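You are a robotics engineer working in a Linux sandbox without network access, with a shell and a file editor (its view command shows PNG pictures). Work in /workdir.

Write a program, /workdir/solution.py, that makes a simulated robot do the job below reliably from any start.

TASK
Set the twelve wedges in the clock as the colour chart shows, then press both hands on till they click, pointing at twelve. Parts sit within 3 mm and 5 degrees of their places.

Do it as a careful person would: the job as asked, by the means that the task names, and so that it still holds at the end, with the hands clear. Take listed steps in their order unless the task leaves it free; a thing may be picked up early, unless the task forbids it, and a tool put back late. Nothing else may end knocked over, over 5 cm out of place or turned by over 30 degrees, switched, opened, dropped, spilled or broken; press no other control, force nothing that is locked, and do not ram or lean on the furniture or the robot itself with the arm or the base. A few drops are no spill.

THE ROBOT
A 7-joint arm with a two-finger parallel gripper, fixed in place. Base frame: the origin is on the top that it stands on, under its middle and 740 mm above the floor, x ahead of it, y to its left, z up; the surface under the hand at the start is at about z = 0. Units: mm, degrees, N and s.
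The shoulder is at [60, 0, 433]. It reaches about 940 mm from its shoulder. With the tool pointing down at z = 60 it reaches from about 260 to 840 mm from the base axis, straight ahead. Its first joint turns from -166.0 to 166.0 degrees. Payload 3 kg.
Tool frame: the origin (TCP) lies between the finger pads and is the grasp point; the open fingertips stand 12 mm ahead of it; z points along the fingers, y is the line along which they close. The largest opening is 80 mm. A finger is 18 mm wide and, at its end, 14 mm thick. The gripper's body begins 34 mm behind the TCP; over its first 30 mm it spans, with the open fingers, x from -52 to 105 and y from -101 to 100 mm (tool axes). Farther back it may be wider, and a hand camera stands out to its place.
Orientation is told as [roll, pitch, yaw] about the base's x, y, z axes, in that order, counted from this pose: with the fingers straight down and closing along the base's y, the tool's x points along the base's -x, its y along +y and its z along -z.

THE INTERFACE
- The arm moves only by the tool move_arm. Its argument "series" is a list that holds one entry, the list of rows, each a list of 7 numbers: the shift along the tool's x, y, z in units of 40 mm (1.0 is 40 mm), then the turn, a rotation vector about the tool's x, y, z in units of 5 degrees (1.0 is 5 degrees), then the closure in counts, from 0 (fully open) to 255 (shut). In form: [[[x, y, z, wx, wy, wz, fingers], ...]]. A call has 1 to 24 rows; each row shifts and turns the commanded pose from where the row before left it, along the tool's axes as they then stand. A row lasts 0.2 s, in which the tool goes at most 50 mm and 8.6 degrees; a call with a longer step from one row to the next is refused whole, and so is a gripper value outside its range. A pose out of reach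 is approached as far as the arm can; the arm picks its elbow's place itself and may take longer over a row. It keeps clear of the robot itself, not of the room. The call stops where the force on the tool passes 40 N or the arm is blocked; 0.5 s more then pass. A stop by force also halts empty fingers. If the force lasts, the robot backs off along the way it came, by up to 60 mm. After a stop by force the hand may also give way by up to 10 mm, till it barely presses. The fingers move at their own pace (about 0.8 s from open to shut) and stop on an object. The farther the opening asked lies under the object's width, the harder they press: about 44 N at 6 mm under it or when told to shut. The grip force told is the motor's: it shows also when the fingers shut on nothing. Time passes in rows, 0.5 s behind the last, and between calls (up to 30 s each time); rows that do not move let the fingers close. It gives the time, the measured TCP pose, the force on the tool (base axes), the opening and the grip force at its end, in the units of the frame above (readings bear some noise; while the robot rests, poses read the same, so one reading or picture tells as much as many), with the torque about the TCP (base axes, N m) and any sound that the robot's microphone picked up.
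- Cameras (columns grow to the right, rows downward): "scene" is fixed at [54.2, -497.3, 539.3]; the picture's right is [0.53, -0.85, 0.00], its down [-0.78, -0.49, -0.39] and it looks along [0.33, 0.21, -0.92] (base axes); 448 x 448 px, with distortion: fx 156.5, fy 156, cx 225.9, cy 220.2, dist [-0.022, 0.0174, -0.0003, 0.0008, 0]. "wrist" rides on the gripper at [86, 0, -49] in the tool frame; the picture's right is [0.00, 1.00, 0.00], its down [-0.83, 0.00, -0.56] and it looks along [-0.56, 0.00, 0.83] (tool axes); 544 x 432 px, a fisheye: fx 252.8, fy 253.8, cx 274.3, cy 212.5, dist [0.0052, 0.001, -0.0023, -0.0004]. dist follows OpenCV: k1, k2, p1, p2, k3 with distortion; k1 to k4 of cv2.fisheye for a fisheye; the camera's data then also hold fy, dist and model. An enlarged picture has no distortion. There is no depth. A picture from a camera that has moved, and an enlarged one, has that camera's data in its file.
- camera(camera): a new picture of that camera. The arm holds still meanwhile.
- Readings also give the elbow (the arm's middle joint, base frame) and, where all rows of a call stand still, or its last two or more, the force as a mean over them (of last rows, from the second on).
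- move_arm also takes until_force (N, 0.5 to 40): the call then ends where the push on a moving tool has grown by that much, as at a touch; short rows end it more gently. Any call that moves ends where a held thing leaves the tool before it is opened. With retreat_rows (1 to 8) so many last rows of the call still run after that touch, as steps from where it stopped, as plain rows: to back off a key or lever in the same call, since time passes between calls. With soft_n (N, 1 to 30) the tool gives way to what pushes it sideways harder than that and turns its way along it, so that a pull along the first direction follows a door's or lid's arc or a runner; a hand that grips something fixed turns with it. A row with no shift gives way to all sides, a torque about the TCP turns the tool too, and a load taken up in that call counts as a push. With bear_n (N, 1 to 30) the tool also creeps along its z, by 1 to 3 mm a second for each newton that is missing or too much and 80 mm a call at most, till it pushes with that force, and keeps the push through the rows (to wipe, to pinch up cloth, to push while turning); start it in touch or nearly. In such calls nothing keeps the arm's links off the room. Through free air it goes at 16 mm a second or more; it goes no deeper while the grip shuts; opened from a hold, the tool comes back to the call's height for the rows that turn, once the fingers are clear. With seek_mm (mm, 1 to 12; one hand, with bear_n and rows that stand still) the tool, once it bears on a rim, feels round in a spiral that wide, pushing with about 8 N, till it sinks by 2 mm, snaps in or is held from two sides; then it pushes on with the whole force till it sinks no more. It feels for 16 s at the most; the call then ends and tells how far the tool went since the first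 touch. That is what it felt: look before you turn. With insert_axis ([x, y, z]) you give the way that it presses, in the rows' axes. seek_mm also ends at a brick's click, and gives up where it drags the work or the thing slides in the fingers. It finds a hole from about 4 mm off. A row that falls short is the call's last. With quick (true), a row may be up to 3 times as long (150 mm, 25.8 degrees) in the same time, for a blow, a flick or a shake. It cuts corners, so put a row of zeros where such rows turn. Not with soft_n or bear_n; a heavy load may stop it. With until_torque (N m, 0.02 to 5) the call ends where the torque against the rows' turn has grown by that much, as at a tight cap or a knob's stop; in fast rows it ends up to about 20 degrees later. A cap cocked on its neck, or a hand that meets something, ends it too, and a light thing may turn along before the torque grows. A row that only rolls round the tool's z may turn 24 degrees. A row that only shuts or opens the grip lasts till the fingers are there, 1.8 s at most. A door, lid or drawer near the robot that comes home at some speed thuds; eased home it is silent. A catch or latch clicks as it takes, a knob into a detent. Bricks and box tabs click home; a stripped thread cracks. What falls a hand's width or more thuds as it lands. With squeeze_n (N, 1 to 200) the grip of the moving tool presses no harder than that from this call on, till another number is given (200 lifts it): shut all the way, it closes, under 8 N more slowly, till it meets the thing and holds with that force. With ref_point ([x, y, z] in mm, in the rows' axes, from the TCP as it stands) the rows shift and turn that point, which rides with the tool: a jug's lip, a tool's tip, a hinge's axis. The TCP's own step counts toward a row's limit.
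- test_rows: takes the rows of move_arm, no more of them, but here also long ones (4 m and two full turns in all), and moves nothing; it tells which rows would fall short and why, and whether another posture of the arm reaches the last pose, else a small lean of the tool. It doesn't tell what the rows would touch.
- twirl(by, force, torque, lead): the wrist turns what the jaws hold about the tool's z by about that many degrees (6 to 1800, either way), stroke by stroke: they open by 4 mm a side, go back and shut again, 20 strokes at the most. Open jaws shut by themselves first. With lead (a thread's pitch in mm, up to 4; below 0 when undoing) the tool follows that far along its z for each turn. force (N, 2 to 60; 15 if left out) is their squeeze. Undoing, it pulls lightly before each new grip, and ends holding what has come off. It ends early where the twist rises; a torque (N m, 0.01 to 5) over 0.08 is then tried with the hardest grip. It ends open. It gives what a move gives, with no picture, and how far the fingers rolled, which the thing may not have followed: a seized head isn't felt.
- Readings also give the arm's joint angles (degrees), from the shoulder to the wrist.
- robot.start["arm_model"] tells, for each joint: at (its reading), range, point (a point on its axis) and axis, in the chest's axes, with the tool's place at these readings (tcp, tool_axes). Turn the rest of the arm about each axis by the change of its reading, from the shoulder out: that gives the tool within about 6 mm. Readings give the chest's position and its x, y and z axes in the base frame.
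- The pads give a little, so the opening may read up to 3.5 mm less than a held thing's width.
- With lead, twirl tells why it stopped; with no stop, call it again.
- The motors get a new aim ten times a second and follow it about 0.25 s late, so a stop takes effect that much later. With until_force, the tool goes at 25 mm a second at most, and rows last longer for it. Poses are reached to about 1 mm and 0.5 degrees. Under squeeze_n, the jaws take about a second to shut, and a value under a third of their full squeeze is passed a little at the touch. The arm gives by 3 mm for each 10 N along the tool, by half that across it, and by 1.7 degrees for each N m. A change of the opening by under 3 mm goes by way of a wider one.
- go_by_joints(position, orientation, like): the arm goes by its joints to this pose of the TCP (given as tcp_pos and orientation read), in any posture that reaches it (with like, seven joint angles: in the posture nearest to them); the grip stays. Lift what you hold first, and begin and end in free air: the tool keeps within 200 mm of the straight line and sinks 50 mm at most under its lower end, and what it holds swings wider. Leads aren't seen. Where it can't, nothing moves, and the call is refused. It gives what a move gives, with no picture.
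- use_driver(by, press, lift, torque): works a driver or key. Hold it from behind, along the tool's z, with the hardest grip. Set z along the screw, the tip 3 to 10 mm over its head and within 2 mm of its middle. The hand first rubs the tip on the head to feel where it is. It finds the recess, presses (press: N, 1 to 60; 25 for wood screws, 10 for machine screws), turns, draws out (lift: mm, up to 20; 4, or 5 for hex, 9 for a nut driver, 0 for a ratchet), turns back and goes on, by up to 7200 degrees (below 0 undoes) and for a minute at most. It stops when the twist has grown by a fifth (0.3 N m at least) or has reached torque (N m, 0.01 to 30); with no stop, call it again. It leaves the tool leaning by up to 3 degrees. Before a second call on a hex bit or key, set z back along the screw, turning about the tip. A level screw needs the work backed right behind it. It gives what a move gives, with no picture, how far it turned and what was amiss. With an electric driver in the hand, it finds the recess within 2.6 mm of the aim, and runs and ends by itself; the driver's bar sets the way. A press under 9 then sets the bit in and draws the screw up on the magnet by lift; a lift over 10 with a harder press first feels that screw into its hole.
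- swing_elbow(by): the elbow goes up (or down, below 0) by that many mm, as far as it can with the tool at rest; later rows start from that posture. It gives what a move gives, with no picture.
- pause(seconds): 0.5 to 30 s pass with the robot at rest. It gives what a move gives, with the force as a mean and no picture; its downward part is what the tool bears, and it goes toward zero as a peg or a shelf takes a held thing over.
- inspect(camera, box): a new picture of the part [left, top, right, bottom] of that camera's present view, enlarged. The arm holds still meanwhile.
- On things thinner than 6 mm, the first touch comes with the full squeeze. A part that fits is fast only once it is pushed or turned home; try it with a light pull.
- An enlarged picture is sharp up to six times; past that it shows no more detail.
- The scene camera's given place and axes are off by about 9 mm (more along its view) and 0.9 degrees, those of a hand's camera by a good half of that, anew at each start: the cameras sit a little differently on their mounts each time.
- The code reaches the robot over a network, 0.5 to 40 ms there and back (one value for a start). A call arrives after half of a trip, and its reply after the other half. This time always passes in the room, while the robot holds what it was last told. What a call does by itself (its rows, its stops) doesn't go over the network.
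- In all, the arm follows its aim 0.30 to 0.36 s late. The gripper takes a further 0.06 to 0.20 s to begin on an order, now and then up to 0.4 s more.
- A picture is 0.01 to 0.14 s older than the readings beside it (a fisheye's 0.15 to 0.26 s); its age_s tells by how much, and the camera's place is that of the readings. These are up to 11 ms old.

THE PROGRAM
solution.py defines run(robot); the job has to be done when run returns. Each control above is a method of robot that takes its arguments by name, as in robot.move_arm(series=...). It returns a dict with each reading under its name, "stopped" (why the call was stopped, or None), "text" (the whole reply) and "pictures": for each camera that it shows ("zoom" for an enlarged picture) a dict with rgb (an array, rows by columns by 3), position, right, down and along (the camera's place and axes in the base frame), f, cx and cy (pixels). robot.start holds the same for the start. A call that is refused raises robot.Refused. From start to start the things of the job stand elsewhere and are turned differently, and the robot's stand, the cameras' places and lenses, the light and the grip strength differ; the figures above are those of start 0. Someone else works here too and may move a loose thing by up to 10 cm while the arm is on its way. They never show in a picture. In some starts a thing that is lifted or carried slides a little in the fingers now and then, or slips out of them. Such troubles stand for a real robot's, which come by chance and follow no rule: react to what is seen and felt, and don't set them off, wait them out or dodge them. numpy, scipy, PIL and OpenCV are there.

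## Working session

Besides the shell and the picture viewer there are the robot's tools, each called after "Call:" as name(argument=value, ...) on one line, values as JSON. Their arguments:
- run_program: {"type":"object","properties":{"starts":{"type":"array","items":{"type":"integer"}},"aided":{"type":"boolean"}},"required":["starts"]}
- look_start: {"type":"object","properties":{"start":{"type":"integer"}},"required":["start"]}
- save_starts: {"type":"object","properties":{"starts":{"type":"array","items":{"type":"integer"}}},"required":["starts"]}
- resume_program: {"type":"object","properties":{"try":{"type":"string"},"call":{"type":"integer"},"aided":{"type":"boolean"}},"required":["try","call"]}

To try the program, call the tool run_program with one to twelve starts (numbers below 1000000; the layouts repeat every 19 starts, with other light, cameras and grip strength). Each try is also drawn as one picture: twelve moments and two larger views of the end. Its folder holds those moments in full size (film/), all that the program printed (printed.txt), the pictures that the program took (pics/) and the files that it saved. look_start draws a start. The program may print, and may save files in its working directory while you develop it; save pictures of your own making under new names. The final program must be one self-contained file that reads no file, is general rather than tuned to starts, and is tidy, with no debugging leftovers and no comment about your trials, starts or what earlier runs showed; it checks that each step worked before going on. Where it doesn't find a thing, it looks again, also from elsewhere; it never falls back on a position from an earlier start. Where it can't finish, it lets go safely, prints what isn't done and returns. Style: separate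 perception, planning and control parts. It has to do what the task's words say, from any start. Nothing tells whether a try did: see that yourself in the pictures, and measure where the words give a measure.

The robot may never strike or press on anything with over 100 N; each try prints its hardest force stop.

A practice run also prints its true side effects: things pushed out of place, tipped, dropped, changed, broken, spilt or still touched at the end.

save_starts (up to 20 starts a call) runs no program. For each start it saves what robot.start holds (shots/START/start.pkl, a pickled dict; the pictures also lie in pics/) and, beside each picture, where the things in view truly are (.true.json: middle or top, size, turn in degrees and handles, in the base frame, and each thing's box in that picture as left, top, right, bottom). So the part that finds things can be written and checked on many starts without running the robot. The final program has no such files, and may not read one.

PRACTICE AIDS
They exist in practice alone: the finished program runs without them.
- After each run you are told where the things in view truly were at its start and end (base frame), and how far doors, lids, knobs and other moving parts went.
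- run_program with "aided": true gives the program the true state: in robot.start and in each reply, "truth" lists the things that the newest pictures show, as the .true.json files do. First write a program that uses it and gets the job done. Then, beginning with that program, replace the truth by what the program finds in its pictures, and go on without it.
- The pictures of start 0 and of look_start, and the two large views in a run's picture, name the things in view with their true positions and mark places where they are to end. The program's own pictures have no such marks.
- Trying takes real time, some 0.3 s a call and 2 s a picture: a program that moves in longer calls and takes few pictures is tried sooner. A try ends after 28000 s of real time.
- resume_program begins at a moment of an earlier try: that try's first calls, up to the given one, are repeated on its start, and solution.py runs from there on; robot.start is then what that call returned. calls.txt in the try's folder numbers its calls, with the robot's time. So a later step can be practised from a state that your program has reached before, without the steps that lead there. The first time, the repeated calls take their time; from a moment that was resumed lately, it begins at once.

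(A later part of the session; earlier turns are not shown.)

```bash
cd /workdir && sed -n 400,780p src/20_perception.py
```

```text
def find_table(views):
    """The outline of the table's top, or None."""
    plan = PlanView(views, 0, lambda view: [view.colours.table])
    patches = plan.patches(plan.opened(plan.layers[0] > 0.5, 12), 60000)
    return cv2.approxPolyDP(np.concatenate([cv2.convexHull(np.concatenate(patches))]), 10, True)[:, 0] if patches else None


def chart_likeness(views, poses):
    """How well the pictures show a tan dial with coloured patches on white card at each pose."""
    tan = apply(CHART_DIAL, at_height(np.r_[circle(42, 5), circle(98)[1::2]], 0))
    patches = apply(CHART_DIAL, at_height(circle(92, 12), 0))
    paper = apply(CHART_FACE, at_height([(x, y) for x in (-195, 55, 198) for y in (-138, 100)]
                                        + [(68, -20), (198, -20), (-150, -138), (10, -138), (-70, 112)], 0))
    ahead = at_height([(x, -115) for x in np.linspace(-190, 190, 5)], 4)
    groups = np.repeat(np.arange(4), [len(tan), len(patches), len(paper), len(ahead)])
    points = np.einsum("pij,nj->pni", poses[:, :3, :3], np.r_[tan, patches, paper, ahead]) + poses[:, None, :3, 3]
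    normals = poses[:, :3, :3] @ CHART_FACE[:3, 2]
    total = np.zeros(len(poses))
    for view in views:
        colours = view.colours
        wanted = np.dstack([colours.wood, colours.other & ~colours.paper, colours.paper, colours.table | colours.wood])
        votes = view.sample(((wanted - 0.6) * view.open_pixels[..., None]).astype(np.float32), points)
        faces_us = dot(normals, unit(view.eye - points[:, 0])) > 0.25
        total += faces_us * votes[:, np.arange(len(groups)), groups].mean(axis=1)
    return total


def find_chart(views, table, least_score):
    """The chart's pose, or None."""
    plan = PlanView(views, CHART_DIAL[2, 3], lambda view: [view.colours.wood])
    likely = (cv2.blur(plan.layers[0], (15, 15)) > 0.45) & plan.inside(table, 30)
    spots = plan.points[::6, ::6][likely[::6, ::6]]
    middle = frame(origin=CHART_DIAL[:3, 3] * [1, 1, 0])
    poses = np.array([level_frame(x, y, 0, np.degrees(np.arctan2(y, x)) - 90 + yaw) @ inverse(middle)
                      for x, y, _ in spots for yaw in range(-75, 76, 15)]).reshape(-1, 4, 4)
    if not len(poses):
        return None
    steps = np.array([middle @ level_frame(x, y, 0, yaw) @ inverse(middle)
                      for x, y, yaw in itertools.product((-4, 0, 4), (-4, 0, 4), (-3, 0, 3))])
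    fits = []
    for pose in poses[np.argsort(-chart_likeness(views, poses))[:5]]:
        for _ in range(6):
            pose = pose @ steps[chart_likeness(views, pose @ steps).argmax()]
        fits.append(fit_chart(views, pose))
    best = max(fits, key=lambda fit: fit.score * min(fit.count, 200))
    return best.pose if best.score > least_score and best.count > 100 else None


def fit_chart(views, pose):
    views = [view for view in views if apply(inverse(pose @ CHART_FACE), view.eye)[2] > 80]
    if not views:
        return Fit(pose, 0.0, 0.0)
    return fit_outline(views, CHART_OUTLINE, pose, (8, 6, 4, 3, 2), springs((50, 50, 0.01), (0.001, 0.001, 25)))


def read_chart(views, chart):
    """The colours of the chart's patches from one to twelve, against the tan beside them; None if one is not in view."""
    colours = []
    for hour in HOURS:
        place = chart @ CHART_DIAL @ hour_frame(hour)
        patch = apply(place, at_height(circle(6, 6) + (92, 0), 0))
        beside = apply(place, at_height([(x, side * 0.268 * x) for x in (90, 100, 110) for side in (-1, 1)], 0))
        showing = [view for view in views if view.shows(np.r_[patch, beside]).all()
                   and dot(place[:3, 2], unit(view.eye - patch[0])) > 0.3]
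        if not showing:
            return None
        view = max(showing, key=lambda view: view.focal[0] / np.linalg.norm(view.eye - patch[0]))
        rgb = view.rgb * view.camera.balance
        colours.append(np.median(view.sample(rgb, patch), axis=0) * CHART_TAN / view.sample(rgb, beside).mean())
    return np.array(colours)


def find_boards(views, table, screens):
    plan = PlanView(views, BOARD_HEIGHT, lambda view: [view.colours.wood], screens)
    wood = plan.opened((plan.layers[0] > 0.5) & plan.inside(table, 10), 9)
    boxes = [cv2.minAreaRect(patch) for patch in plan.patches(wood, 12000)]
    return [Solid.prism(cv2.boxPoints((middle, np.add(size, 5), angle)), -10, BOARD_HEIGHT)
            for middle, size, angle in boxes]


def find_clutter_and_spots(views, table, screens):
    """The solids of the large things that are no part of the job, and the spots where small things lie."""
    def stands_out(view):
        light = view.colours.light.astype(np.float32)
        dark = light < 0.55 * cv2.morphologyEx(light, cv2.MORPH_CLOSE, np.ones((11, 11), np.uint8))
        return [view.colours.other | dark]

    plan = PlanView(views, 14, stands_out, screens)
    odd = plan.layers[0] * plan.inside(table, 40)
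    large = plan.opened(odd > 0.5, 60)
    clutter = []
    for patch in plan.patches(large, 5000):
        patch = cv2.approxPolyDP(patch, 3, True)[:, 0]
        crown = patch.mean(axis=0) + 0.75 * (patch - patch.mean(axis=0))
        clutter.append(Solid(np.r_[at_height(patch, 0), at_height(patch, 25), at_height(crown, CLUTTER_HEIGHT)]))
    odd = cv2.GaussianBlur(odd * ~ndimage.binary_dilation(large, iterations=3), (0, 0), 6 / plan.CELL)
    peaks = (odd == ndimage.maximum_filter(odd, 13)) & (odd > 0.3) & (np.linalg.norm(plan.points, axis=-1) < 980)
    return clutter, list(plan.points[peaks][np.argsort(-odd[peaks])])


# ---- Wedges and hands ----------------------------------------------------------------

HUE_BANDS = ((-12, 11), (11, 31), (31, 62), (80, 135), (160, 205), (205, 250), (250, 305), (305, 348))


@dataclass
class Blob:
    """A patch that may be a part: its middle ray, its area (mm2), its darker parts' light and the planes that touch it."""
    view: View
    ray: np.ndarray
    area: float
    light: float
    normals: np.ndarray


@dataclass(eq=False)
class Part:
    shape: Shape
    pose: np.ndarray
    score: float = 1.0
    colour_costs: np.ndarray = None
    hour: int = 0
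    on_dial: np.ndarray = None

    @property
    def middle(self):
        return apply(self.pose, self.shape.middle)

    @property
    def solids(self):
        return [solid.placed(self.pose) for solid in self.shape.solids]

    @property
    def name(self):
        return f"wedge {self.hour}" if self.shape is WEDGE else self.shape.name


def find_blobs(view, screens):
    """Patches that are neither table nor wood: taken whole, split by colour, and joined across narrow gaps."""
    colours = view.colours
    free = view.open_pixels & ~view.pixels_behind(screens)
    fringe = ndimage.binary_dilation(~free, iterations=2)
    vivid = colours.saturation > 0.2
    kinds = [free, colours.light < 0.5, ~vivid & (colours.light < 1.1), ~vivid & (colours.light > 0.8)]
    kinds += [vivid & colours.within(*band) for band in HUE_BANDS]
    pixel = np.linalg.norm(view.meet_level(np.array(view.rgb.shape[1::-1]) / 2, 20) - view.eye) / view.focal[0]
    disc, wide_disc = (cv2.getStructuringElement(cv2.MORPH_ELLIPSE, (max(3, int(mm / pixel) | 1),) * 2) for mm in (2.2, 4.5))
    headings, blobs, taken = circle(1, 16), [], []
    for kind, bridge in [(kind, np.ones((2, 2))) for kind in kinds] + [(free, wide_disc)]:
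        mask = cv2.morphologyEx((colours.other & free & kind).astype(np.uint8), cv2.MORPH_CLOSE, bridge)
        count, labels, stats, middles = cv2.connectedComponentsWithStats(cv2.morphologyEx(mask, cv2.MORPH_OPEN, disc))
        for i in range(1, count):
            size = np.linalg.norm(view.meet_level(middles[i], 20) - view.eye) / view.focal[0]
            area = stats[i, cv2.CC_STAT_AREA] * size ** 2
            if not 120 < area < 2600 or any(np.abs(stats[i, :4] - box).max() * size < 2 for box in taken):
                continue
            patch = labels == i
            if (patch & fringe).sum() * size > max(40, 0.07 * area):
                continue
            taken.append(stats[i, :4])
            hull = cv2.convexHull(np.argwhere(patch)[:, ::-1].astype(np.int32))[:, 0]
            touch = hull[(headings @ hull.T).argmax(axis=1)]
            normals = unit(np.cross(view.rays(touch + headings[:, ::-1] * [-1, 1]), view.rays(touch)))
            middle = view.rays((hull.max(axis=0) + hull.min(axis=0)) / 2)
            normals *= -np.sign(normals @ middle)[:, None]
            blobs.append(Blob(view, middle, area, float(np.percentile(colours.light[patch], 25)), normals))
    return blobs


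def crossing(a, b):
    """The point where two blobs' rays pass each other, and by how much they miss."""
    lengths = np.linalg.lstsq(np.c_[a.ray, -b.ray], b.view.eye - a.view.eye, rcond=None)[0]
    on_a, on_b = a.view.eye + lengths[0] * a.ray, b.view.eye + lengths[1] * b.ray
    return (on_a + on_b) / 2, np.linalg.norm(on_a - on_b)


@lru_cache(maxsize=None)
def attitudes():
    """Rotations spread over all ways to lie."""
    heights = np.linspace(1, -1, 200)
    leans = Rotation.from_euler("yz", np.c_[np.arccos(heights), 2.39996 * np.arange(200)]).as_matrix()
    return np.array([lean @ turn(Z, spin) for lean in leans for spin in range(0, 360, 15)])


def likely_poses(shape, blobs, count):
    """Distinct poses in which the shape best fills the planes that touch the blobs."""
    normals = np.concatenate([blob.normals for blob in blobs])
    limits = np.concatenate([blob.normals @ blob.view.eye for blob in blobs])
    rotations = attitudes()
    room = limits - ((normals @ rotations).reshape(-1, 3) @ shape.corners.T).max(axis=1).reshape(len(rotations), -1)
    origins = room @ np.linalg.pinv(normals).T
    misfit = np.sqrt(np.abs(room - origins @ normals.T) + 0.3).mean(axis=1)
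    upright = rotations[:, 2, 2] > 0.999
    poses = []
    for turn_index in range(count):
        best = (misfit + (100 * ~upright if turn_index < 2 else 0)).argmin()
        poses.append(frame(rotations[best], origins[best]))
        for symmetry in shape.symmetries:
            likeness = np.einsum("nij,ij->n", rotations, rotations[best] @ symmetry[:3, :3])
            misfit[(likeness > 1 + 2 * np.cos(np.radians(25))) & (upright | (turn_index >= 2))] = np.inf
    return poses


def upright_form(shape, pose, facing=None):
    """Of the poses that look alike, the one with the top up. On its side, the top faces the given way, or stays as it is."""
    up = 2 * Z + (pose[:3, 2] if facing is None else unit(facing))
    return max((pose @ symmetry for symmetry in shape.symmetries), key=lambda form: form[:3, 2] @ up)


def levelled(shape, pose):
    """The pose turned so that the part's lowest face is level, and the angle that this takes."""
    normals = (shape.solids[0].planes[:, :3] if shape is WEDGE else np.array([Z, -Z])) @ pose[:3, :3].T
    normal, middle = normals[normals[:, 2].argmin()], apply(pose, shape.middle)
    tilt = angle_between(normal, -Z)
    return frame(turn(unit(np.cross(normal, -Z)), tilt), middle) @ shifted(pose, -middle), tilt


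def height_off_support(shape, pose, dial):
    """How far the part's lowest point is above the nearest height at which it could rest there."""
    levels = [0, BOARD_HEIGHT]
    if np.linalg.norm(pose[:2, 3] - dial[:2, 3]) < DIAL_RADIUS + 15:
        levels += [POCKET_FLOOR, DIAL_FACE] + ([] if shape is WEDGE else [NUT_TOP, SLEEVE_TOP])
    return min(apply(pose, shape.corners)[:, 2].min() - np.array(levels), key=abs)


def fit_resting(views, shape, pose, dial, screens, play=10.0):
    """Refits a part that lies about, give or take `play`: flat on its support if the pictures allow that."""
    reaches = (2, 1.2, 0.7)
    free = fit_part(views, shape, pose, reaches, springs(play, 2 * play), screens)
    flat, tilt = levelled(shape, free.pose)
    height = height_off_support(shape, flat, dial)
    if tilt < 8 and abs(height) < 3:
        fit = fit_part(views, shape, shifted(flat, -height * Z), reaches, springs((5, 5, 0.01), (0.01, 0.01, 10)), screens)
        if fit.score > free.score - (0.15 if tilt < 3 else 0.06):
            return fit
    return free


def fit_seated(views, shape, seat, screens):
    """Fits a part that is taken to be home: level and at the height of its seat."""
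    return fit_part(views, shape, seat, (2, 1.2, 0.7), springs((2, 2, 0.3), (0.5, 0.5, 5)), screens)


def plausibility(shape, fit, dial):
    """The fit's score, less a penalty where the part would float, sink into the table or lie in an unusual way."""
    afloat = max(abs(height_off_support(shape, fit.pose, dial)) - 2, 0)
    return fit.score - min(0.04 * afloat, 0.2) - 0.03 * (upright_form(shape, fit.pose)[2, 2] < 0.7)


def match_part(views, blobs, hands, dial, screens):
    """The wedge, or the one of these hands, that best explains blobs seen from different places; or None."""
    def best_first(fits):
        return sorted(fits, key=lambda found: -plausibility(*found, dial))

    shapes = [WEDGE] if max(blob.area for blob in blobs) > 450 else []
    if max(blob.area for blob in blobs) < 900 and min(blob.light for blob in blobs) < 0.7:
        shapes += hands
    fits = best_first((shape, fit_part(views, shape, pose, (3, 2, 1.2), screens=screens))
                      for shape in shapes for pose in likely_poses(shape, blobs, 7))
    fits = best_first((shape, fit_resting(views, shape, fit.pose, dial, screens)) for shape, fit in fits[:3])
    if not fits or fits[0][1].count < 25 or plausibility(*fits[0], dial) < 0.65:
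        return None
    shape, fit = fits[0]
    score = min(plausibility(shape, fit, dial), 1 if shown_twice(views, shape, fit.pose) else SURE - 0.1)
    return Part(shape, upright_form(shape, fit.pose), score)


def shown_twice(views, shape, pose, screens=()):
    return sum(view.shows(apply(pose, shape.corners), screens=screens).all() for view in views) >= 2


def find_parts(views, dial, screens, known, doubtful):
    """The parts, other than the known ones, that two of the pictures show; with the doubtful ones that none betters."""
    blobs = [find_blobs(view, screens) for view in views]
    pairs = [(*crossing(a, b), a, b) for first, second in itertools.combinations(blobs, 2)
             for a in first for b in second if 0.4 < a.area / b.area < 2.5]
    pairs = [pair for pair in pairs if pair[1] < 7 and -2 < pair[0][2] < 75]
    hands = [hand for hand in (HOUR_HAND, MINUTE_HAND) if not any(part.shape is hand for part in known)]
    found, tried = list(doubtful), []
    for point, _, a, b in sorted(pairs, key=lambda pair: pair[1] - min(pair[2].area, pair[3].area) / 300):
        settled = [*known, *(part for part in found if part.score >= SURE)]
        if (any(solid.distance(point[None])[0] < 6 for part in settled for solid in part.solids)
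                or sum(np.linalg.norm(point - other) < 15 for other in tried) >= 4):
            continue
        tried.append(point)
        part = match_part(views, (a, b), hands, dial, [*screens, *(solid for other in settled for solid in other.solids)])
        if part and not any(overlap(part, other) for other in known):
            rivals = [other for other in found if overlap(part, other)]
            if all(part.score > rival.score for rival in rivals):
                found = [other for other in found if other not in rivals] + [part]
    return found


def overlap(a, b):
    return any(solid.distance(np.r_[[one.middle], apply(one.pose, (one.shape.corners + one.shape.middle) / 2)]).min() < 0
               for one, other in ((a, b), (b, a)) for solid in other.solids)


def face_colours(view, wedge, screens):
    """For each face in view: its colour against the light round about, its clipped channels, and whether it looks up."""
    ground = wedge.middle + at_height(np.r_[circle(38), circle(50)], -WEDGE_HEIGHT / 2)
    levels = view.sample(view.colours.ground_light, ground)
    level = np.percentile(levels[levels > 0.3], 70) if (levels > 0.3).sum() > 8 else 1.0
    body = wedge.solids[0]
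    for plane in body.planes:
        corners = body.corners[np.abs(body.corners @ plane[:3] + plane[3]) < 0.1]
        middle = corners.mean(axis=0)
        points = np.r_[corners + middle, (corners + 3 * middle) / 2] / 2
        seen = view.shows(points, screens=screens)
        if seen.sum() > 3 and plane[:3] @ unit(view.eye - middle) > 0.3:
            rgb = np.median(view.sample(view.rgb, points[seen]), axis=0)
            yield rgb * view.camera.balance / (view.colours.exposure * level), rgb > CLIPPED, plane[2] > 0.7


def face_costs(rgb, clipped, looks_up, wanted):
    """How unlikely each wanted colour is to look like this, over all the light and glare that such a face may get."""
    grids = np.meshgrid(np.exp(np.linspace(-3.5, 1, 46)), np.linspace(0, 1.9, 39) ** 2)
    light, glare = (grid.reshape(-1, 1) for grid in grids)
    if looks_up:
        shaded = 0.03 * (light > 0.25) * (light < 1)
        odds, noise = (np.exp(-0.5 * (np.log(light) / 0.25) ** 2) + shaded) * np.exp(-glare / 0.7), 0.06
    else:
        odds, noise = np.exp(-0.5 * (np.log(light / 0.2) / 0.6) ** 2 - glare / 0.1), 0.13
    errors = (light * wanted[:, None] ** GAMMA + glare) ** (1 / GAMMA) - rgb
    errors = np.where(clipped, np.minimum(errors, 0), errors) / noise
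    return -np.log(np.exp(-0.5 * dot(errors, errors)) @ odds[:, 0] / odds.sum() + 1e-4 * 3 ** clipped.sum())


def weigh_colours(views, wedge, screens, wanted):
    """Adds what the pictures that show the wedge in its present place say against each wanted colour."""
    costs = np.zeros(len(wanted)) if wedge.colour_costs is None else wedge.colour_costs
    for view in views:
        if fit_part([view], WEDGE, wedge.pose, (), screens=screens).score > 0.5:
            costs = costs + sum(face_costs(*face, wanted) for face in face_colours(view, wedge, screens))
    wedge.colour_costs = costs - costs.min()


def match_colours(wedges):
    """For each wedge, the hour whose colour it has, each hour used once. Of too many, the most doubtful get 0."""
    costs, hours = [wedge.colour_costs - 100 * wedge.score for wedge in wedges], [0] * len(wedges)
    for row, column in zip(*linear_sum_assignment(np.reshape(costs, (len(wedges), len(HOURS))))):
        hours[row] = HOURS[column]
    return hours


def fit_held(view, shape, tool, in_hand, skew):
    """Where a part sits in the fingers, which hold it square to within `skew` degrees.

    One picture tells little of depth, so the part is taken to have moved no more than the picture demands:
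    hardly at all, else by sliding, tilting or rolling in the fingers, and only then in any way that the pads allow.
    """
    def fit_from(x=0, z=0, tilt=0, roll=0, across=0.25, swing=0.7, looseness=1):
        start = tool @ frame(turn(Y, tilt), (x, 0, z)) @ in_hand @ frame(turn(Z, roll))
        stiffness = springs((across, 0.3, 6), (looseness * skew, swing, looseness * skew))
        return fit_part([view], shape, start, (3, 2, 1.2, 0.8, 0.5), stiffness, axes=tool[:3, :3])

    def merit(fit):
        """A pose that hides edges from the camera gains nothing by that."""
        return fit.score * min(fit.count / max(0.92 * unmoved.count, 1), 1)

    best = unmoved = fit_from()
    slid = [dict(z=z, looseness=2) for z in (0, 4, 8, 12)]
    tilted = [dict(z=z, tilt=tilt, swing=3, looseness=2) for z in (0, 4, 8) for tilt in (-5, 5)]
    rolled = [dict(z=z, roll=roll, swing=2, looseness=5) for z in (0, 4) for roll in range(-30, 31, 5) if shape is not WEDGE]
    turned = [dict(x=x, z=z, tilt=tilt, across=4, swing=12, looseness=4)
              for x in (-6, 0, 6) for z in (0, 5, 10) for tilt in (0, -12, 12, -25, 25)]
    for starts, good_enough, gain in ((slid, 0.84, 0.05), (tilted + rolled, 0.8, 0.15), (turned, 0.62, 0.15)):
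        if best.score < good_enough:
            other = max((fit_from(**start) for start in starts), key=merit)
            best = other if merit(other) > merit(best) + gain else best
    return Fit(inverse(tool) @ best.pose, best.score, best.count)
```

```bash
cd /workdir && sed -n 1,440p src/30_planning.py
```

```text
# ======================================================================================
# Planning
# ======================================================================================

class Kinematics:
    """The arm's joints, from the model that the robot gives. Works on many postures at once."""

    def __init__(self, start):
        model, chest = start["arm_model"], np.array(start["chest position"])
        self.rest, self.limits = np.array(model["at"]), np.array(model["range"])
        self.points, self.axes = np.array(model["point"]) + chest, unit(np.array(model["axis"]))
        self.tool = frame(Rotation.from_matrix(np.transpose(model["tool_axes"])).as_matrix(), model["tcp"] + chest)
        self.shoulder = self.points[0]

    def forward(self, postures):
        """The tool's poses, and each joint's point and axis."""
        chain, points, axes = np.tile(np.eye(4), (len(postures), 1, 1)), [], []
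        for point, axis, angles in zip(self.points, self.axes, (postures - self.rest).T):
            points.append(chain[:, :3, :3] @ point + chain[:, :3, 3])
            axes.append(chain[:, :3, :3] @ axis)
            joint = np.tile(np.eye(4), (len(postures), 1, 1))
            joint[:, :3, :3] = Rotation.from_rotvec(angles[:, None] * axis, degrees=True).as_matrix()
            joint[:, :3, 3] = point - joint[:, :3, :3] @ point
            chain = chain @ joint
        return chain @ self.tool, np.stack(points, axis=1), np.stack(axes, axis=1)

    def tool_at(self, posture):
        return self.forward(posture[None])[0][0]

    def reach(self, tools):
        """Postures with the elbow up that reach the poses, close to the base with the wrist turned over; else NaN."""
        tools = np.asarray(tools)
        wrists = tools[:, :3, 3] - 200 * tools[:, :3, 2] - self.shoulder
        bearing = np.degrees(np.arctan2(wrists[:, 1], wrists[:, 0]))
        heading = np.degrees(np.arctan2(-tools[:, 1, 0] - tools[:, 0, 1], tools[:, 1, 1] - tools[:, 0, 0]))
        postures, wanted = np.full((len(tools), 7), np.nan), np.full(len(tools), True)
        for seed in ([0.0, 10, 0, 125, 0, 45, 0], [0.0, 20, 0, 160, 130, 15, 0], [0.0, 20, 0, 160, -130, 15, 0]):
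            seeds = np.tile(seed, (len(tools), 1))
            seeds[:, 0], seeds[:, 6] = bearing, (bearing - heading - seed[4] + 225) % 360 - 225
            if wanted.any():
                postures[wanted] = self.solve(tools[wanted], seeds[wanted])
            wanted = np.isnan(postures[:, 0]) & (np.linalg.norm(wrists[:, :2], axis=1) < 300)
        return postures

    def solve(self, tools, seeds):
        """The postures next to the seeds that reach the poses; rows of NaN where none does."""
        tools, postures = np.asarray(tools), np.array(seeds, float)
        freedom, busy = np.array([1, 1, 0.15, 1, 0.6, 1, 1]), np.arange(len(tools))
        for _ in range(60):
            reached, points, axes = self.forward(postures[busy])
            turns = Rotation.from_matrix(tools[busy, :3, :3] @ reached[:, :3, :3].transpose(0, 2, 1)).as_rotvec()
            errors = np.c_[tools[busy, :3, 3] - reached[:, :3, 3], 300 * turns]
            slopes = np.concatenate([np.cross(axes, reached[:, None, :3, 3] - points), 300 * axes], axis=2)
            slopes *= freedom[:, None]
            pulls = np.linalg.solve(slopes.transpose(0, 2, 1) @ slopes + 100 * np.eye(6), errors[..., None])
            steps = np.degrees(freedom * (slopes @ pulls)[..., 0])
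            steps *= np.minimum(1, 15 / (np.abs(steps).max(axis=1, keepdims=True) + 1e-9))
            postures[busy] = np.clip(postures[busy] + steps, self.limits[:, 0] + 3, self.limits[:, 1] - 3)
            busy = busy[np.linalg.norm(errors, axis=1) > 0.5]
            if not len(busy):
                break
        postures[busy] = np.nan
        return postures

    def strain(self, postures):
        """A cost for postures near a joint's end, with a straight wrist or elbow, or with a twisted arm."""
        room = np.minimum(postures - self.limits[:, 0], self.limits[:, 1] - postures)
        return (np.maximum(12 - room, 0).sum(axis=1) + 0.8 * np.maximum(15 - np.abs(postures[:, 5]), 0)
                + 0.6 * np.maximum(50 - postures[:, 3], 0) + 0.05 * np.abs(postures[:, [2, 4]]).sum(axis=1))


@lru_cache(maxsize=None)
def body_skin():
    return np.concatenate([solid.skin(5.0) for solid in GRIPPER_BODY])


@lru_cache(maxsize=None)
def finger_skin():
    return np.concatenate([solid.skin(2.5) for solid in finger_solids(1.0)])


@lru_cache(maxsize=None)
def part_skin(shape):
    return np.concatenate([solid.skin(4.0) for solid in shape.solids])


class Cloud:
    """Points on something that rides with the tool, gathered in small balls for quick tests."""
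    BALL = 26.0

    def __init__(self, points, caution=0.0):
        self.points, self.caution = points, caution
        cells, owner = np.unique(np.floor(points / 30), axis=0, return_inverse=True)
        self.middles, self.owner = (cells + 0.5) * 30, owner.ravel()


@lru_cache(maxsize=None)
def gripper_clouds(gap):
    fingers = finger_skin().copy()
    fingers[:, 1] += np.sign(fingers[:, 1]) * (gap - 1) / 2
    return body_cloud(), Cloud(fingers)


@lru_cache(maxsize=None)
def body_cloud():
    return Cloud(body_skin(), caution=2.0)


def hand_clouds(gap, shape=None, in_hand=None):
    """The gripper at that opening, with the part that it holds."""
    held = () if shape is None else (Cloud(apply(in_hand, part_skin(shape))),)
    return gripper_clouds(round(gap)) + held


class Obstacles:
    """Solids, each already grown by the margin to be kept from it."""

    def __init__(self, solids):
        self.solids = solids
        self.planes = np.concatenate([solid.planes for solid in solids])
        self.firsts = np.cumsum([0] + [len(solid.planes) for solid in solids[:-1]])

    def distances(self, points):
        return np.maximum.reduceat(self.planes[:, :3] @ points.T + self.planes[:, 3:], self.firsts, axis=0)

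    def clearance(self, clouds, tools, enough=10.0, too_little=0.0):
        """The least room left round the clouds at any of the tool's poses, exact between the two bounds."""
        for tool, cloud in itertools.product(tools, clouds):
            near = self.distances(apply(tool, cloud.middles)) < enough + cloud.caution + cloud.BALL
            for index in np.flatnonzero(near.any(axis=1)):
                points = apply(tool, cloud.points[near[index][cloud.owner]])
                enough = min(enough, self.solids[index].distance(points).min() - cloud.caution)
            if enough < too_little:
                break
        return enough


@dataclass
class Scene:
    """All that is known of the room."""
    table: np.ndarray = None
    chart: np.ndarray = None
    dial: np.ndarray = None
    boards: list = field(default_factory=list)
    clutter: list = field(default_factory=list)
    loose: list = field(default_factory=list)
    fitted: list = field(default_factory=list)
    pressed_on: set = field(default_factory=set)  # the shapes of the hands that have clicked on straight and stayed on

    def seat(self, part):
        if part.shape is WEDGE:
            return self.dial @ pocket_seat(part.hour)
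        return self.dial @ frame(origin=(NUT_TOP if part.shape is HOUR_HAND else SLEEVE_TOP) * Z)

    def move_dial(self, dial):
        self.dial = dial
        for part in self.fitted:
            part.pose = dial @ part.on_dial

    def misfit(self, part):
        """How far (mm) and by how many degrees the part is from its seat."""
        error = inverse(self.seat(part)) @ upright_form(part.shape, part.pose)
        return np.linalg.norm(error[:3, 3]), np.linalg.norm(rotation_vector(error[:3, :3]))

    def guess_top(self, part, earlier):
        """A wedge's flat faces look alike. Its top faces as it did before, or else away from the board it toppled off."""
        ways = [other.pose[:3, 2] for other in earlier if overlap(part, other)]
        ways += sorted((part.middle - board.corners.mean(axis=0) for board in self.boards), key=np.linalg.norm)
        part.pose = upright_form(part.shape, part.pose, *ways[:1])

    def forget(self, part):
        self.loose = [other for other in self.loose if other is not part]
        self.fitted = [other for other in self.fitted if other is not part]

    def enter(self, part):
        """Files a part whose pose has just been measured as fitted or as loose."""
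        self.forget(part)
        distance, degrees = self.misfit(part)
        if (part.hour or part.shape in self.pressed_on) and distance < 2.5 and degrees < 4.5:
            part.on_dial = inverse(self.dial) @ part.pose
            self.fitted.append(part)
        else:
            self.loose.append(part)

    def is_on_dial(self, part):
        return np.linalg.norm(part.middle[:2] - self.dial[:2, 3]) < DIAL_RADIUS - 10 and part.middle[2] > POCKET_FLOOR

    def large_solids(self):
        return self.chart_solids() + self.clutter

    def chart_solids(self):
        return [] if self.chart is None else [CHART_BODY.placed(self.chart)]

    def dial_solids(self, without=None):
        """The dial with its post, unless the part that is left out is a hand that covers the post."""
        if self.dial is None:
            return []
        post = DIAL_POST.placed(self.dial)
        is_covered = without in self.loose and post.distance(without.middle[None])[0] < 0
        return [DIAL_BODY.placed(self.dial)] + ([] if is_covered else [post])

    def part_solids(self, without=None):
        return [solid for part in self.loose + self.fitted if part is not without for solid in part.solids]

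    def screens_for(self, part):
        """What may hide the part from the camera."""
        return self.large_solids() + self.part_solids(without=part) + [DIAL_BODY.placed(self.dial).grown(-0.8)]

    def tall_solids(self):
        """What the arm's links could meet. Any far edge of the table may be a wall, with things hung on it higher up."""
        table_top = Solid([], np.array([[0, 0, 1, -1.5]]))
        solids = [POLE.grown(60), table_top] + [solid.grown(10) for solid in self.chart_solids()]
        for edge in [] if self.table is None else Solid.prism(self.table, -1, 1).planes:
            if edge[3] < -480:
                solids += [Solid([], -edge[None]).grown(8), Solid([], np.array([-edge, [0, 0, -1, 305]])).grown(35)]
        return solids

    def obstacles(self, without=None, berth=32):
        """What the hand could meet. Save in straight moves, the robot itself keeps a wide berth round its column."""
        solids = self.tall_solids() + self.clutter + [PLATE.grown(3), PEDESTAL.grown(3), COLUMN.grown(berth)]
        solids += [solid.grown(1) for solid in self.boards + self.dial_solids(without) + self.part_solids(without)]
        return Obstacles(solids)

    def floor_at(self, point):
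        on_board = any(board.distance(np.array([[*point[:2], 0]]))[0] < 0 for board in self.boards)
        return BOARD_HEIGHT if on_board else 0.0


@dataclass
class Grip:
    """Where the tool is in a part's frame, how wide the part is there, how poor a hold it is and how squarely it holds.

    The tool may come `askew` to the part, which then squares up as the fingers shut.
    """
    tool: np.ndarray
    width: float
    cost: float
    skew: float
    askew: np.ndarray = field(default_factory=frame)

    def tool_on(self, part):
        return part.pose @ self.tool @ self.askew

    def eased(self, shape, amounts):
        """This grip, moved along the tool's x and z and turned about its three axes, each by a share of what is safe."""
        x, z, *turns = amounts * ([5, 1.5, 15, 8, 10] if shape is WEDGE else [5, 1.5, 18, 8, 12])
        pivot = frame(origin=apply(inverse(self.tool), shape.middle))
        square = pivot @ frame(turn(Y, turns[1]), (x, 0, z)) @ inverse(pivot)
        askew = pivot @ frame(turn(X, turns[0]) @ turn(Z, turns[2])) @ inverse(pivot)
        skew = max(self.skew, np.hypot(turns[0], turns[2]) / 3)
        return Grip(self.tool @ square, self.width, self.cost + 10 * amounts @ amounts, skew, askew)


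def grips_about(middle, closing, width, cost, skew, setbacks):
    """Grips that close along one axis, come from every side of it, and stop their tips short of the middle."""
    start = Z if abs(closing[2]) < 0.5 else Y
    for side, angle, setback in itertools.product((1, -1), np.arange(0, 360, 7.5), setbacks):
        ahead = turn(closing, angle) @ start
        axes = np.c_[np.cross(side * closing, ahead), side * closing, ahead]
        yield Grip(frame(axes, middle - (FINGERTIP + setback) * ahead), width, cost + 1.5 * (setback - setbacks[0]), skew)


def hub_grips(shape):
    """Grips that have a good length of a hand's hub between the pads and shut without brushing its blade."""
    blade = shape.solids[1].skin(2.0)
    sweep = Obstacles([Solid(np.r_[shut.corners, wide.corners])
                       for shut, wide in zip(finger_solids(2 * HUB_RADIUS), finger_solids(2 * HUB_RADIUS + 20))])
    axis = np.outer(np.arange(0.5, HUB_HEIGHT), Z)
    for angle, higher in itertools.product(range(-75, 91, 15), (0, 5)):
        cost = 0.1 * abs(angle) + 2 * higher
        for grip in grips_about(shape.middle + higher * Z, turn(Z, angle) @ Y, 2 * HUB_RADIUS, cost, 1.0, (-3.3, -0.5)):
            between_pads = (np.abs(apply(inverse(grip.tool), axis)[:, ::2]) < (9, FINGERTIP)).all(axis=1)
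            if between_pads.sum() >= 6 and sweep.distances(apply(inverse(grip.tool), blade)).min() > 2.2:
                yield grip


def post_grips():
    """Grips on the sleeve of the dial's post that keep above its nut."""
    for angle in range(0, 180, 15):
        for grip in grips_about(POST.middle, turn(Z, angle) @ Y, 2 * SLEEVE_RADIUS, 0, 1.0, (-4, -1)):
            if apply(grip.tool, finger_skin())[:, 2].min() > NUT_TOP + 0.9:
                yield grip


@lru_cache(maxsize=None)
def grips_for(shape):
    """A hand is held by its hub; a wedge by its ends, else by its top and bottom or by its slanting sides."""
    if shape is POST:
        return list(post_grips())
    if shape is not WEDGE:
        return list(hub_grips(shape))
    grips = list(grips_about(shape.middle, X, WEDGE_LENGTH, 0, 0.15, (-1, 1, 3, 5)))
    for along in (0, -7, 7):
        for grip in grips_about(along * X, Y, 0, 30 + 0.5 * abs(along), 2.0, (-1, 1, 3, 5)):
            pad = apply(grip.tool, [(x, 0, z) for x in (-9, 9) for z in np.linspace(-12, 12, 25)])
            farthest = pad[np.abs(pad[:, 2]) < WEDGE_HEIGHT / 2, 0].max(initial=along)
            grip.width = np.interp(farthest, WEDGE_FACE[:2, 0], (WEDGE_NARROW, WEDGE_WIDE))
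            grips.append(grip)
    return grips + list(grips_about(shape.middle, Z, WEDGE_HEIGHT, 20, 0.15, (-3, 0, 4, 8)))


def pose_in_fingers(part, grip, tool):
    """Where a part ends up when the fingers shut on it: they centre and square it along their closing line."""
    planned = inverse(grip.tool)
    pivot = frame(origin=apply(planned, part.shape.middle))
    error = twist_of(inverse(pivot) @ inverse(tool) @ part.pose @ grip.tool @ pivot)
    return pivot @ nudge(error * [1, 0, 1, 0, 1, 0]) @ inverse(pivot) @ planned


def settled_on(shape, pose):
    """How a part that is let go in that pose comes to lie."""
    flat = levelled(shape, pose)[0]
    return shifted(flat, (apply(pose, shape.corners)[:, 2].min() - apply(flat, shape.corners)[:, 2].min()) * Z)


def lean_of(tool):
    """How far the tool leans from pointing straight down."""
    return angle_between(tool[:3, 2], -Z)


def line_of(tool, offset, spacing=10.0):
    count = int(np.linalg.norm(offset) / spacing) + 2
    return [shifted(tool, share * offset) for share in np.linspace(0, 1, count)]


@dataclass
class Pick:
    """The hand comes from `before` to `tool` with that opening, shuts, and takes the part away by `lift`."""
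    grip: Grip
    tool: np.ndarray
    before: np.ndarray
    opening: float
    lift: np.ndarray
    cost: float


@dataclass
class Put:
    """The hand comes down from `above` to `tool`, lets go with that opening and goes back up."""
    tool: np.ndarray
    above: np.ndarray
    opening: float
    cost: float


@dataclass
class Drag:
    """The open hand comes from `before` to `tool`, a fingertip just over a part, presses and draws it along by `shift`."""
    tool: np.ndarray
    before: np.ndarray
    shift: np.ndarray


@dataclass
class Haul:
    """The hand takes the dial by its post, slides it along by `shift` and lets go."""
    pick: Pick
    shift: np.ndarray


@dataclass
class Step:
    """A part to move, and whether it goes to its seat or is only shifted to a freer spot."""
    part: Part
    move: Pick | Drag | Haul
    to_seat: bool
    cost: float
    for_sake_of: Part = None


class Planner:
    """Finds views, grips and paths that the arm can reach without touching anything."""
    APPROACH, LIFT, HOVER, SKIM = 55.0, 65.0, 40.0, 5.0
    EASY = 28.0  # the cost up to which a grip counts as a plain one

    def __init__(self, kinematics, scene, can_reach):
        self.kinematics, self.scene, self.can_reach = kinematics, scene, can_reach
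        self.failures, self.bare_seatings, self.hemmed_in = [], {}, set()

    def postures(self, tools):
        """For each pose a posture whose links keep clear of the room (else NaN), and its cost."""
        postures = self.kinematics.reach(tools)
        postures[self.link_clearance(np.nan_to_num(postures)) < 0] = np.nan
        return postures, np.nan_to_num(self.kinematics.strain(postures), nan=np.inf)

    def link_clearance(self, postures):
        joints = self.kinematics.forward(postures)[1]
        links = np.stack([joints[:, a] + share * (joints[:, b] - joints[:, a])
                          for a, b in ((3, 4), (5, 6)) for share in np.linspace(0, 1, 5)], axis=1)
        distances = Obstacles(self.scene.tall_solids()).distances(links.reshape(-1, 3))
        return distances.min(axis=0).reshape(len(postures), -1).min(axis=1) - 62

    def follows(self, first, *later):
        """Whether the arm gets from the first pose, unless that has failed twice, to the later ones without a jump."""
        start = self.postures([first])[0]
        if np.isnan(start).any() or sum(is_near(first, failure, 9, 5) for failure in self.failures) >= 2:
            return False
        ends = self.kinematics.solve(later, np.repeat(start, len(later), axis=0))
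        return bool(np.abs(ends - start).max() < 50 and self.link_clearance(ends).min() > 0)

    def is_allowed(self, *tools):
        """Close by its stand the robot has the last word on where its hand may go."""
        stand, clouds = Obstacles(STAND), hand_clouds(WIDEST_GAP)
        return all(stand.clearance(clouds, [tool], 25) >= 25 or self.can_reach(tool) for tool in tools)

    # ---- Views

    def views_of(self, target, distance, wishes, clouds, earlier=()):
        """For each wish (bearing from the robot's side, slant), a pose that shows the target from a new side."""
        bearing = np.degrees(np.arctan2(target[1], target[0] - self.kinematics.shoulder[0]))
        options = np.array(list(itertools.product(range(-165, 181, 15), (0, 12, 24, 34, 46), (1, 1.25, 1.6))))
        tools = []
        for heading, slant, farther in options:
            axes = turn(Z, bearing + heading) @ turn(Y, 34 - slant) @ DOWN
            tools.append(frame(axes, target - axes @ (LENS + LENS_AXIS * distance * farther)))
        strain = self.postures(tools)[1]
        rays = np.array([tool[:3, :3] @ LENS_AXIS for tool in tools])
        obstacles, chosen, used = self.scene.obstacles(), [], list(earlier)
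        for heading, slant in wishes:
            wanted = turn(Z, bearing + heading) @ turn(Y, -slant) @ -Z
            costs = (strain + np.degrees(np.arccos(np.clip(rays @ wanted, -1, 1))) + 35 * (options[:, 2] - 1)
                     + 0.05 * np.abs(options[:, 0] - heading))
            for ray in used:
                costs = costs + 2 * np.maximum(32 - np.degrees(np.arccos(np.clip(rays @ ray, -1, 1))), 0)
            for index in np.argsort(costs)[:np.isfinite(costs).sum()]:
                if self.sees(tools[index], target) and obstacles.clearance(clouds, [tools[index]], 30) > 25:
                    chosen.append(tools[index])
                    used.append(rays[index])
                    break
        return chosen

    def sees(self, tool, target):
        near = target + at_height(circle(22, 6), 8)
        return not any(solid.hides(apply(tool, LENS), near).any() for solid in STAND + self.scene.chart_solids())

    # ---- Grips

    def pick_with(self, part, grip):
        """The way to take the part with that grip, or None."""
```

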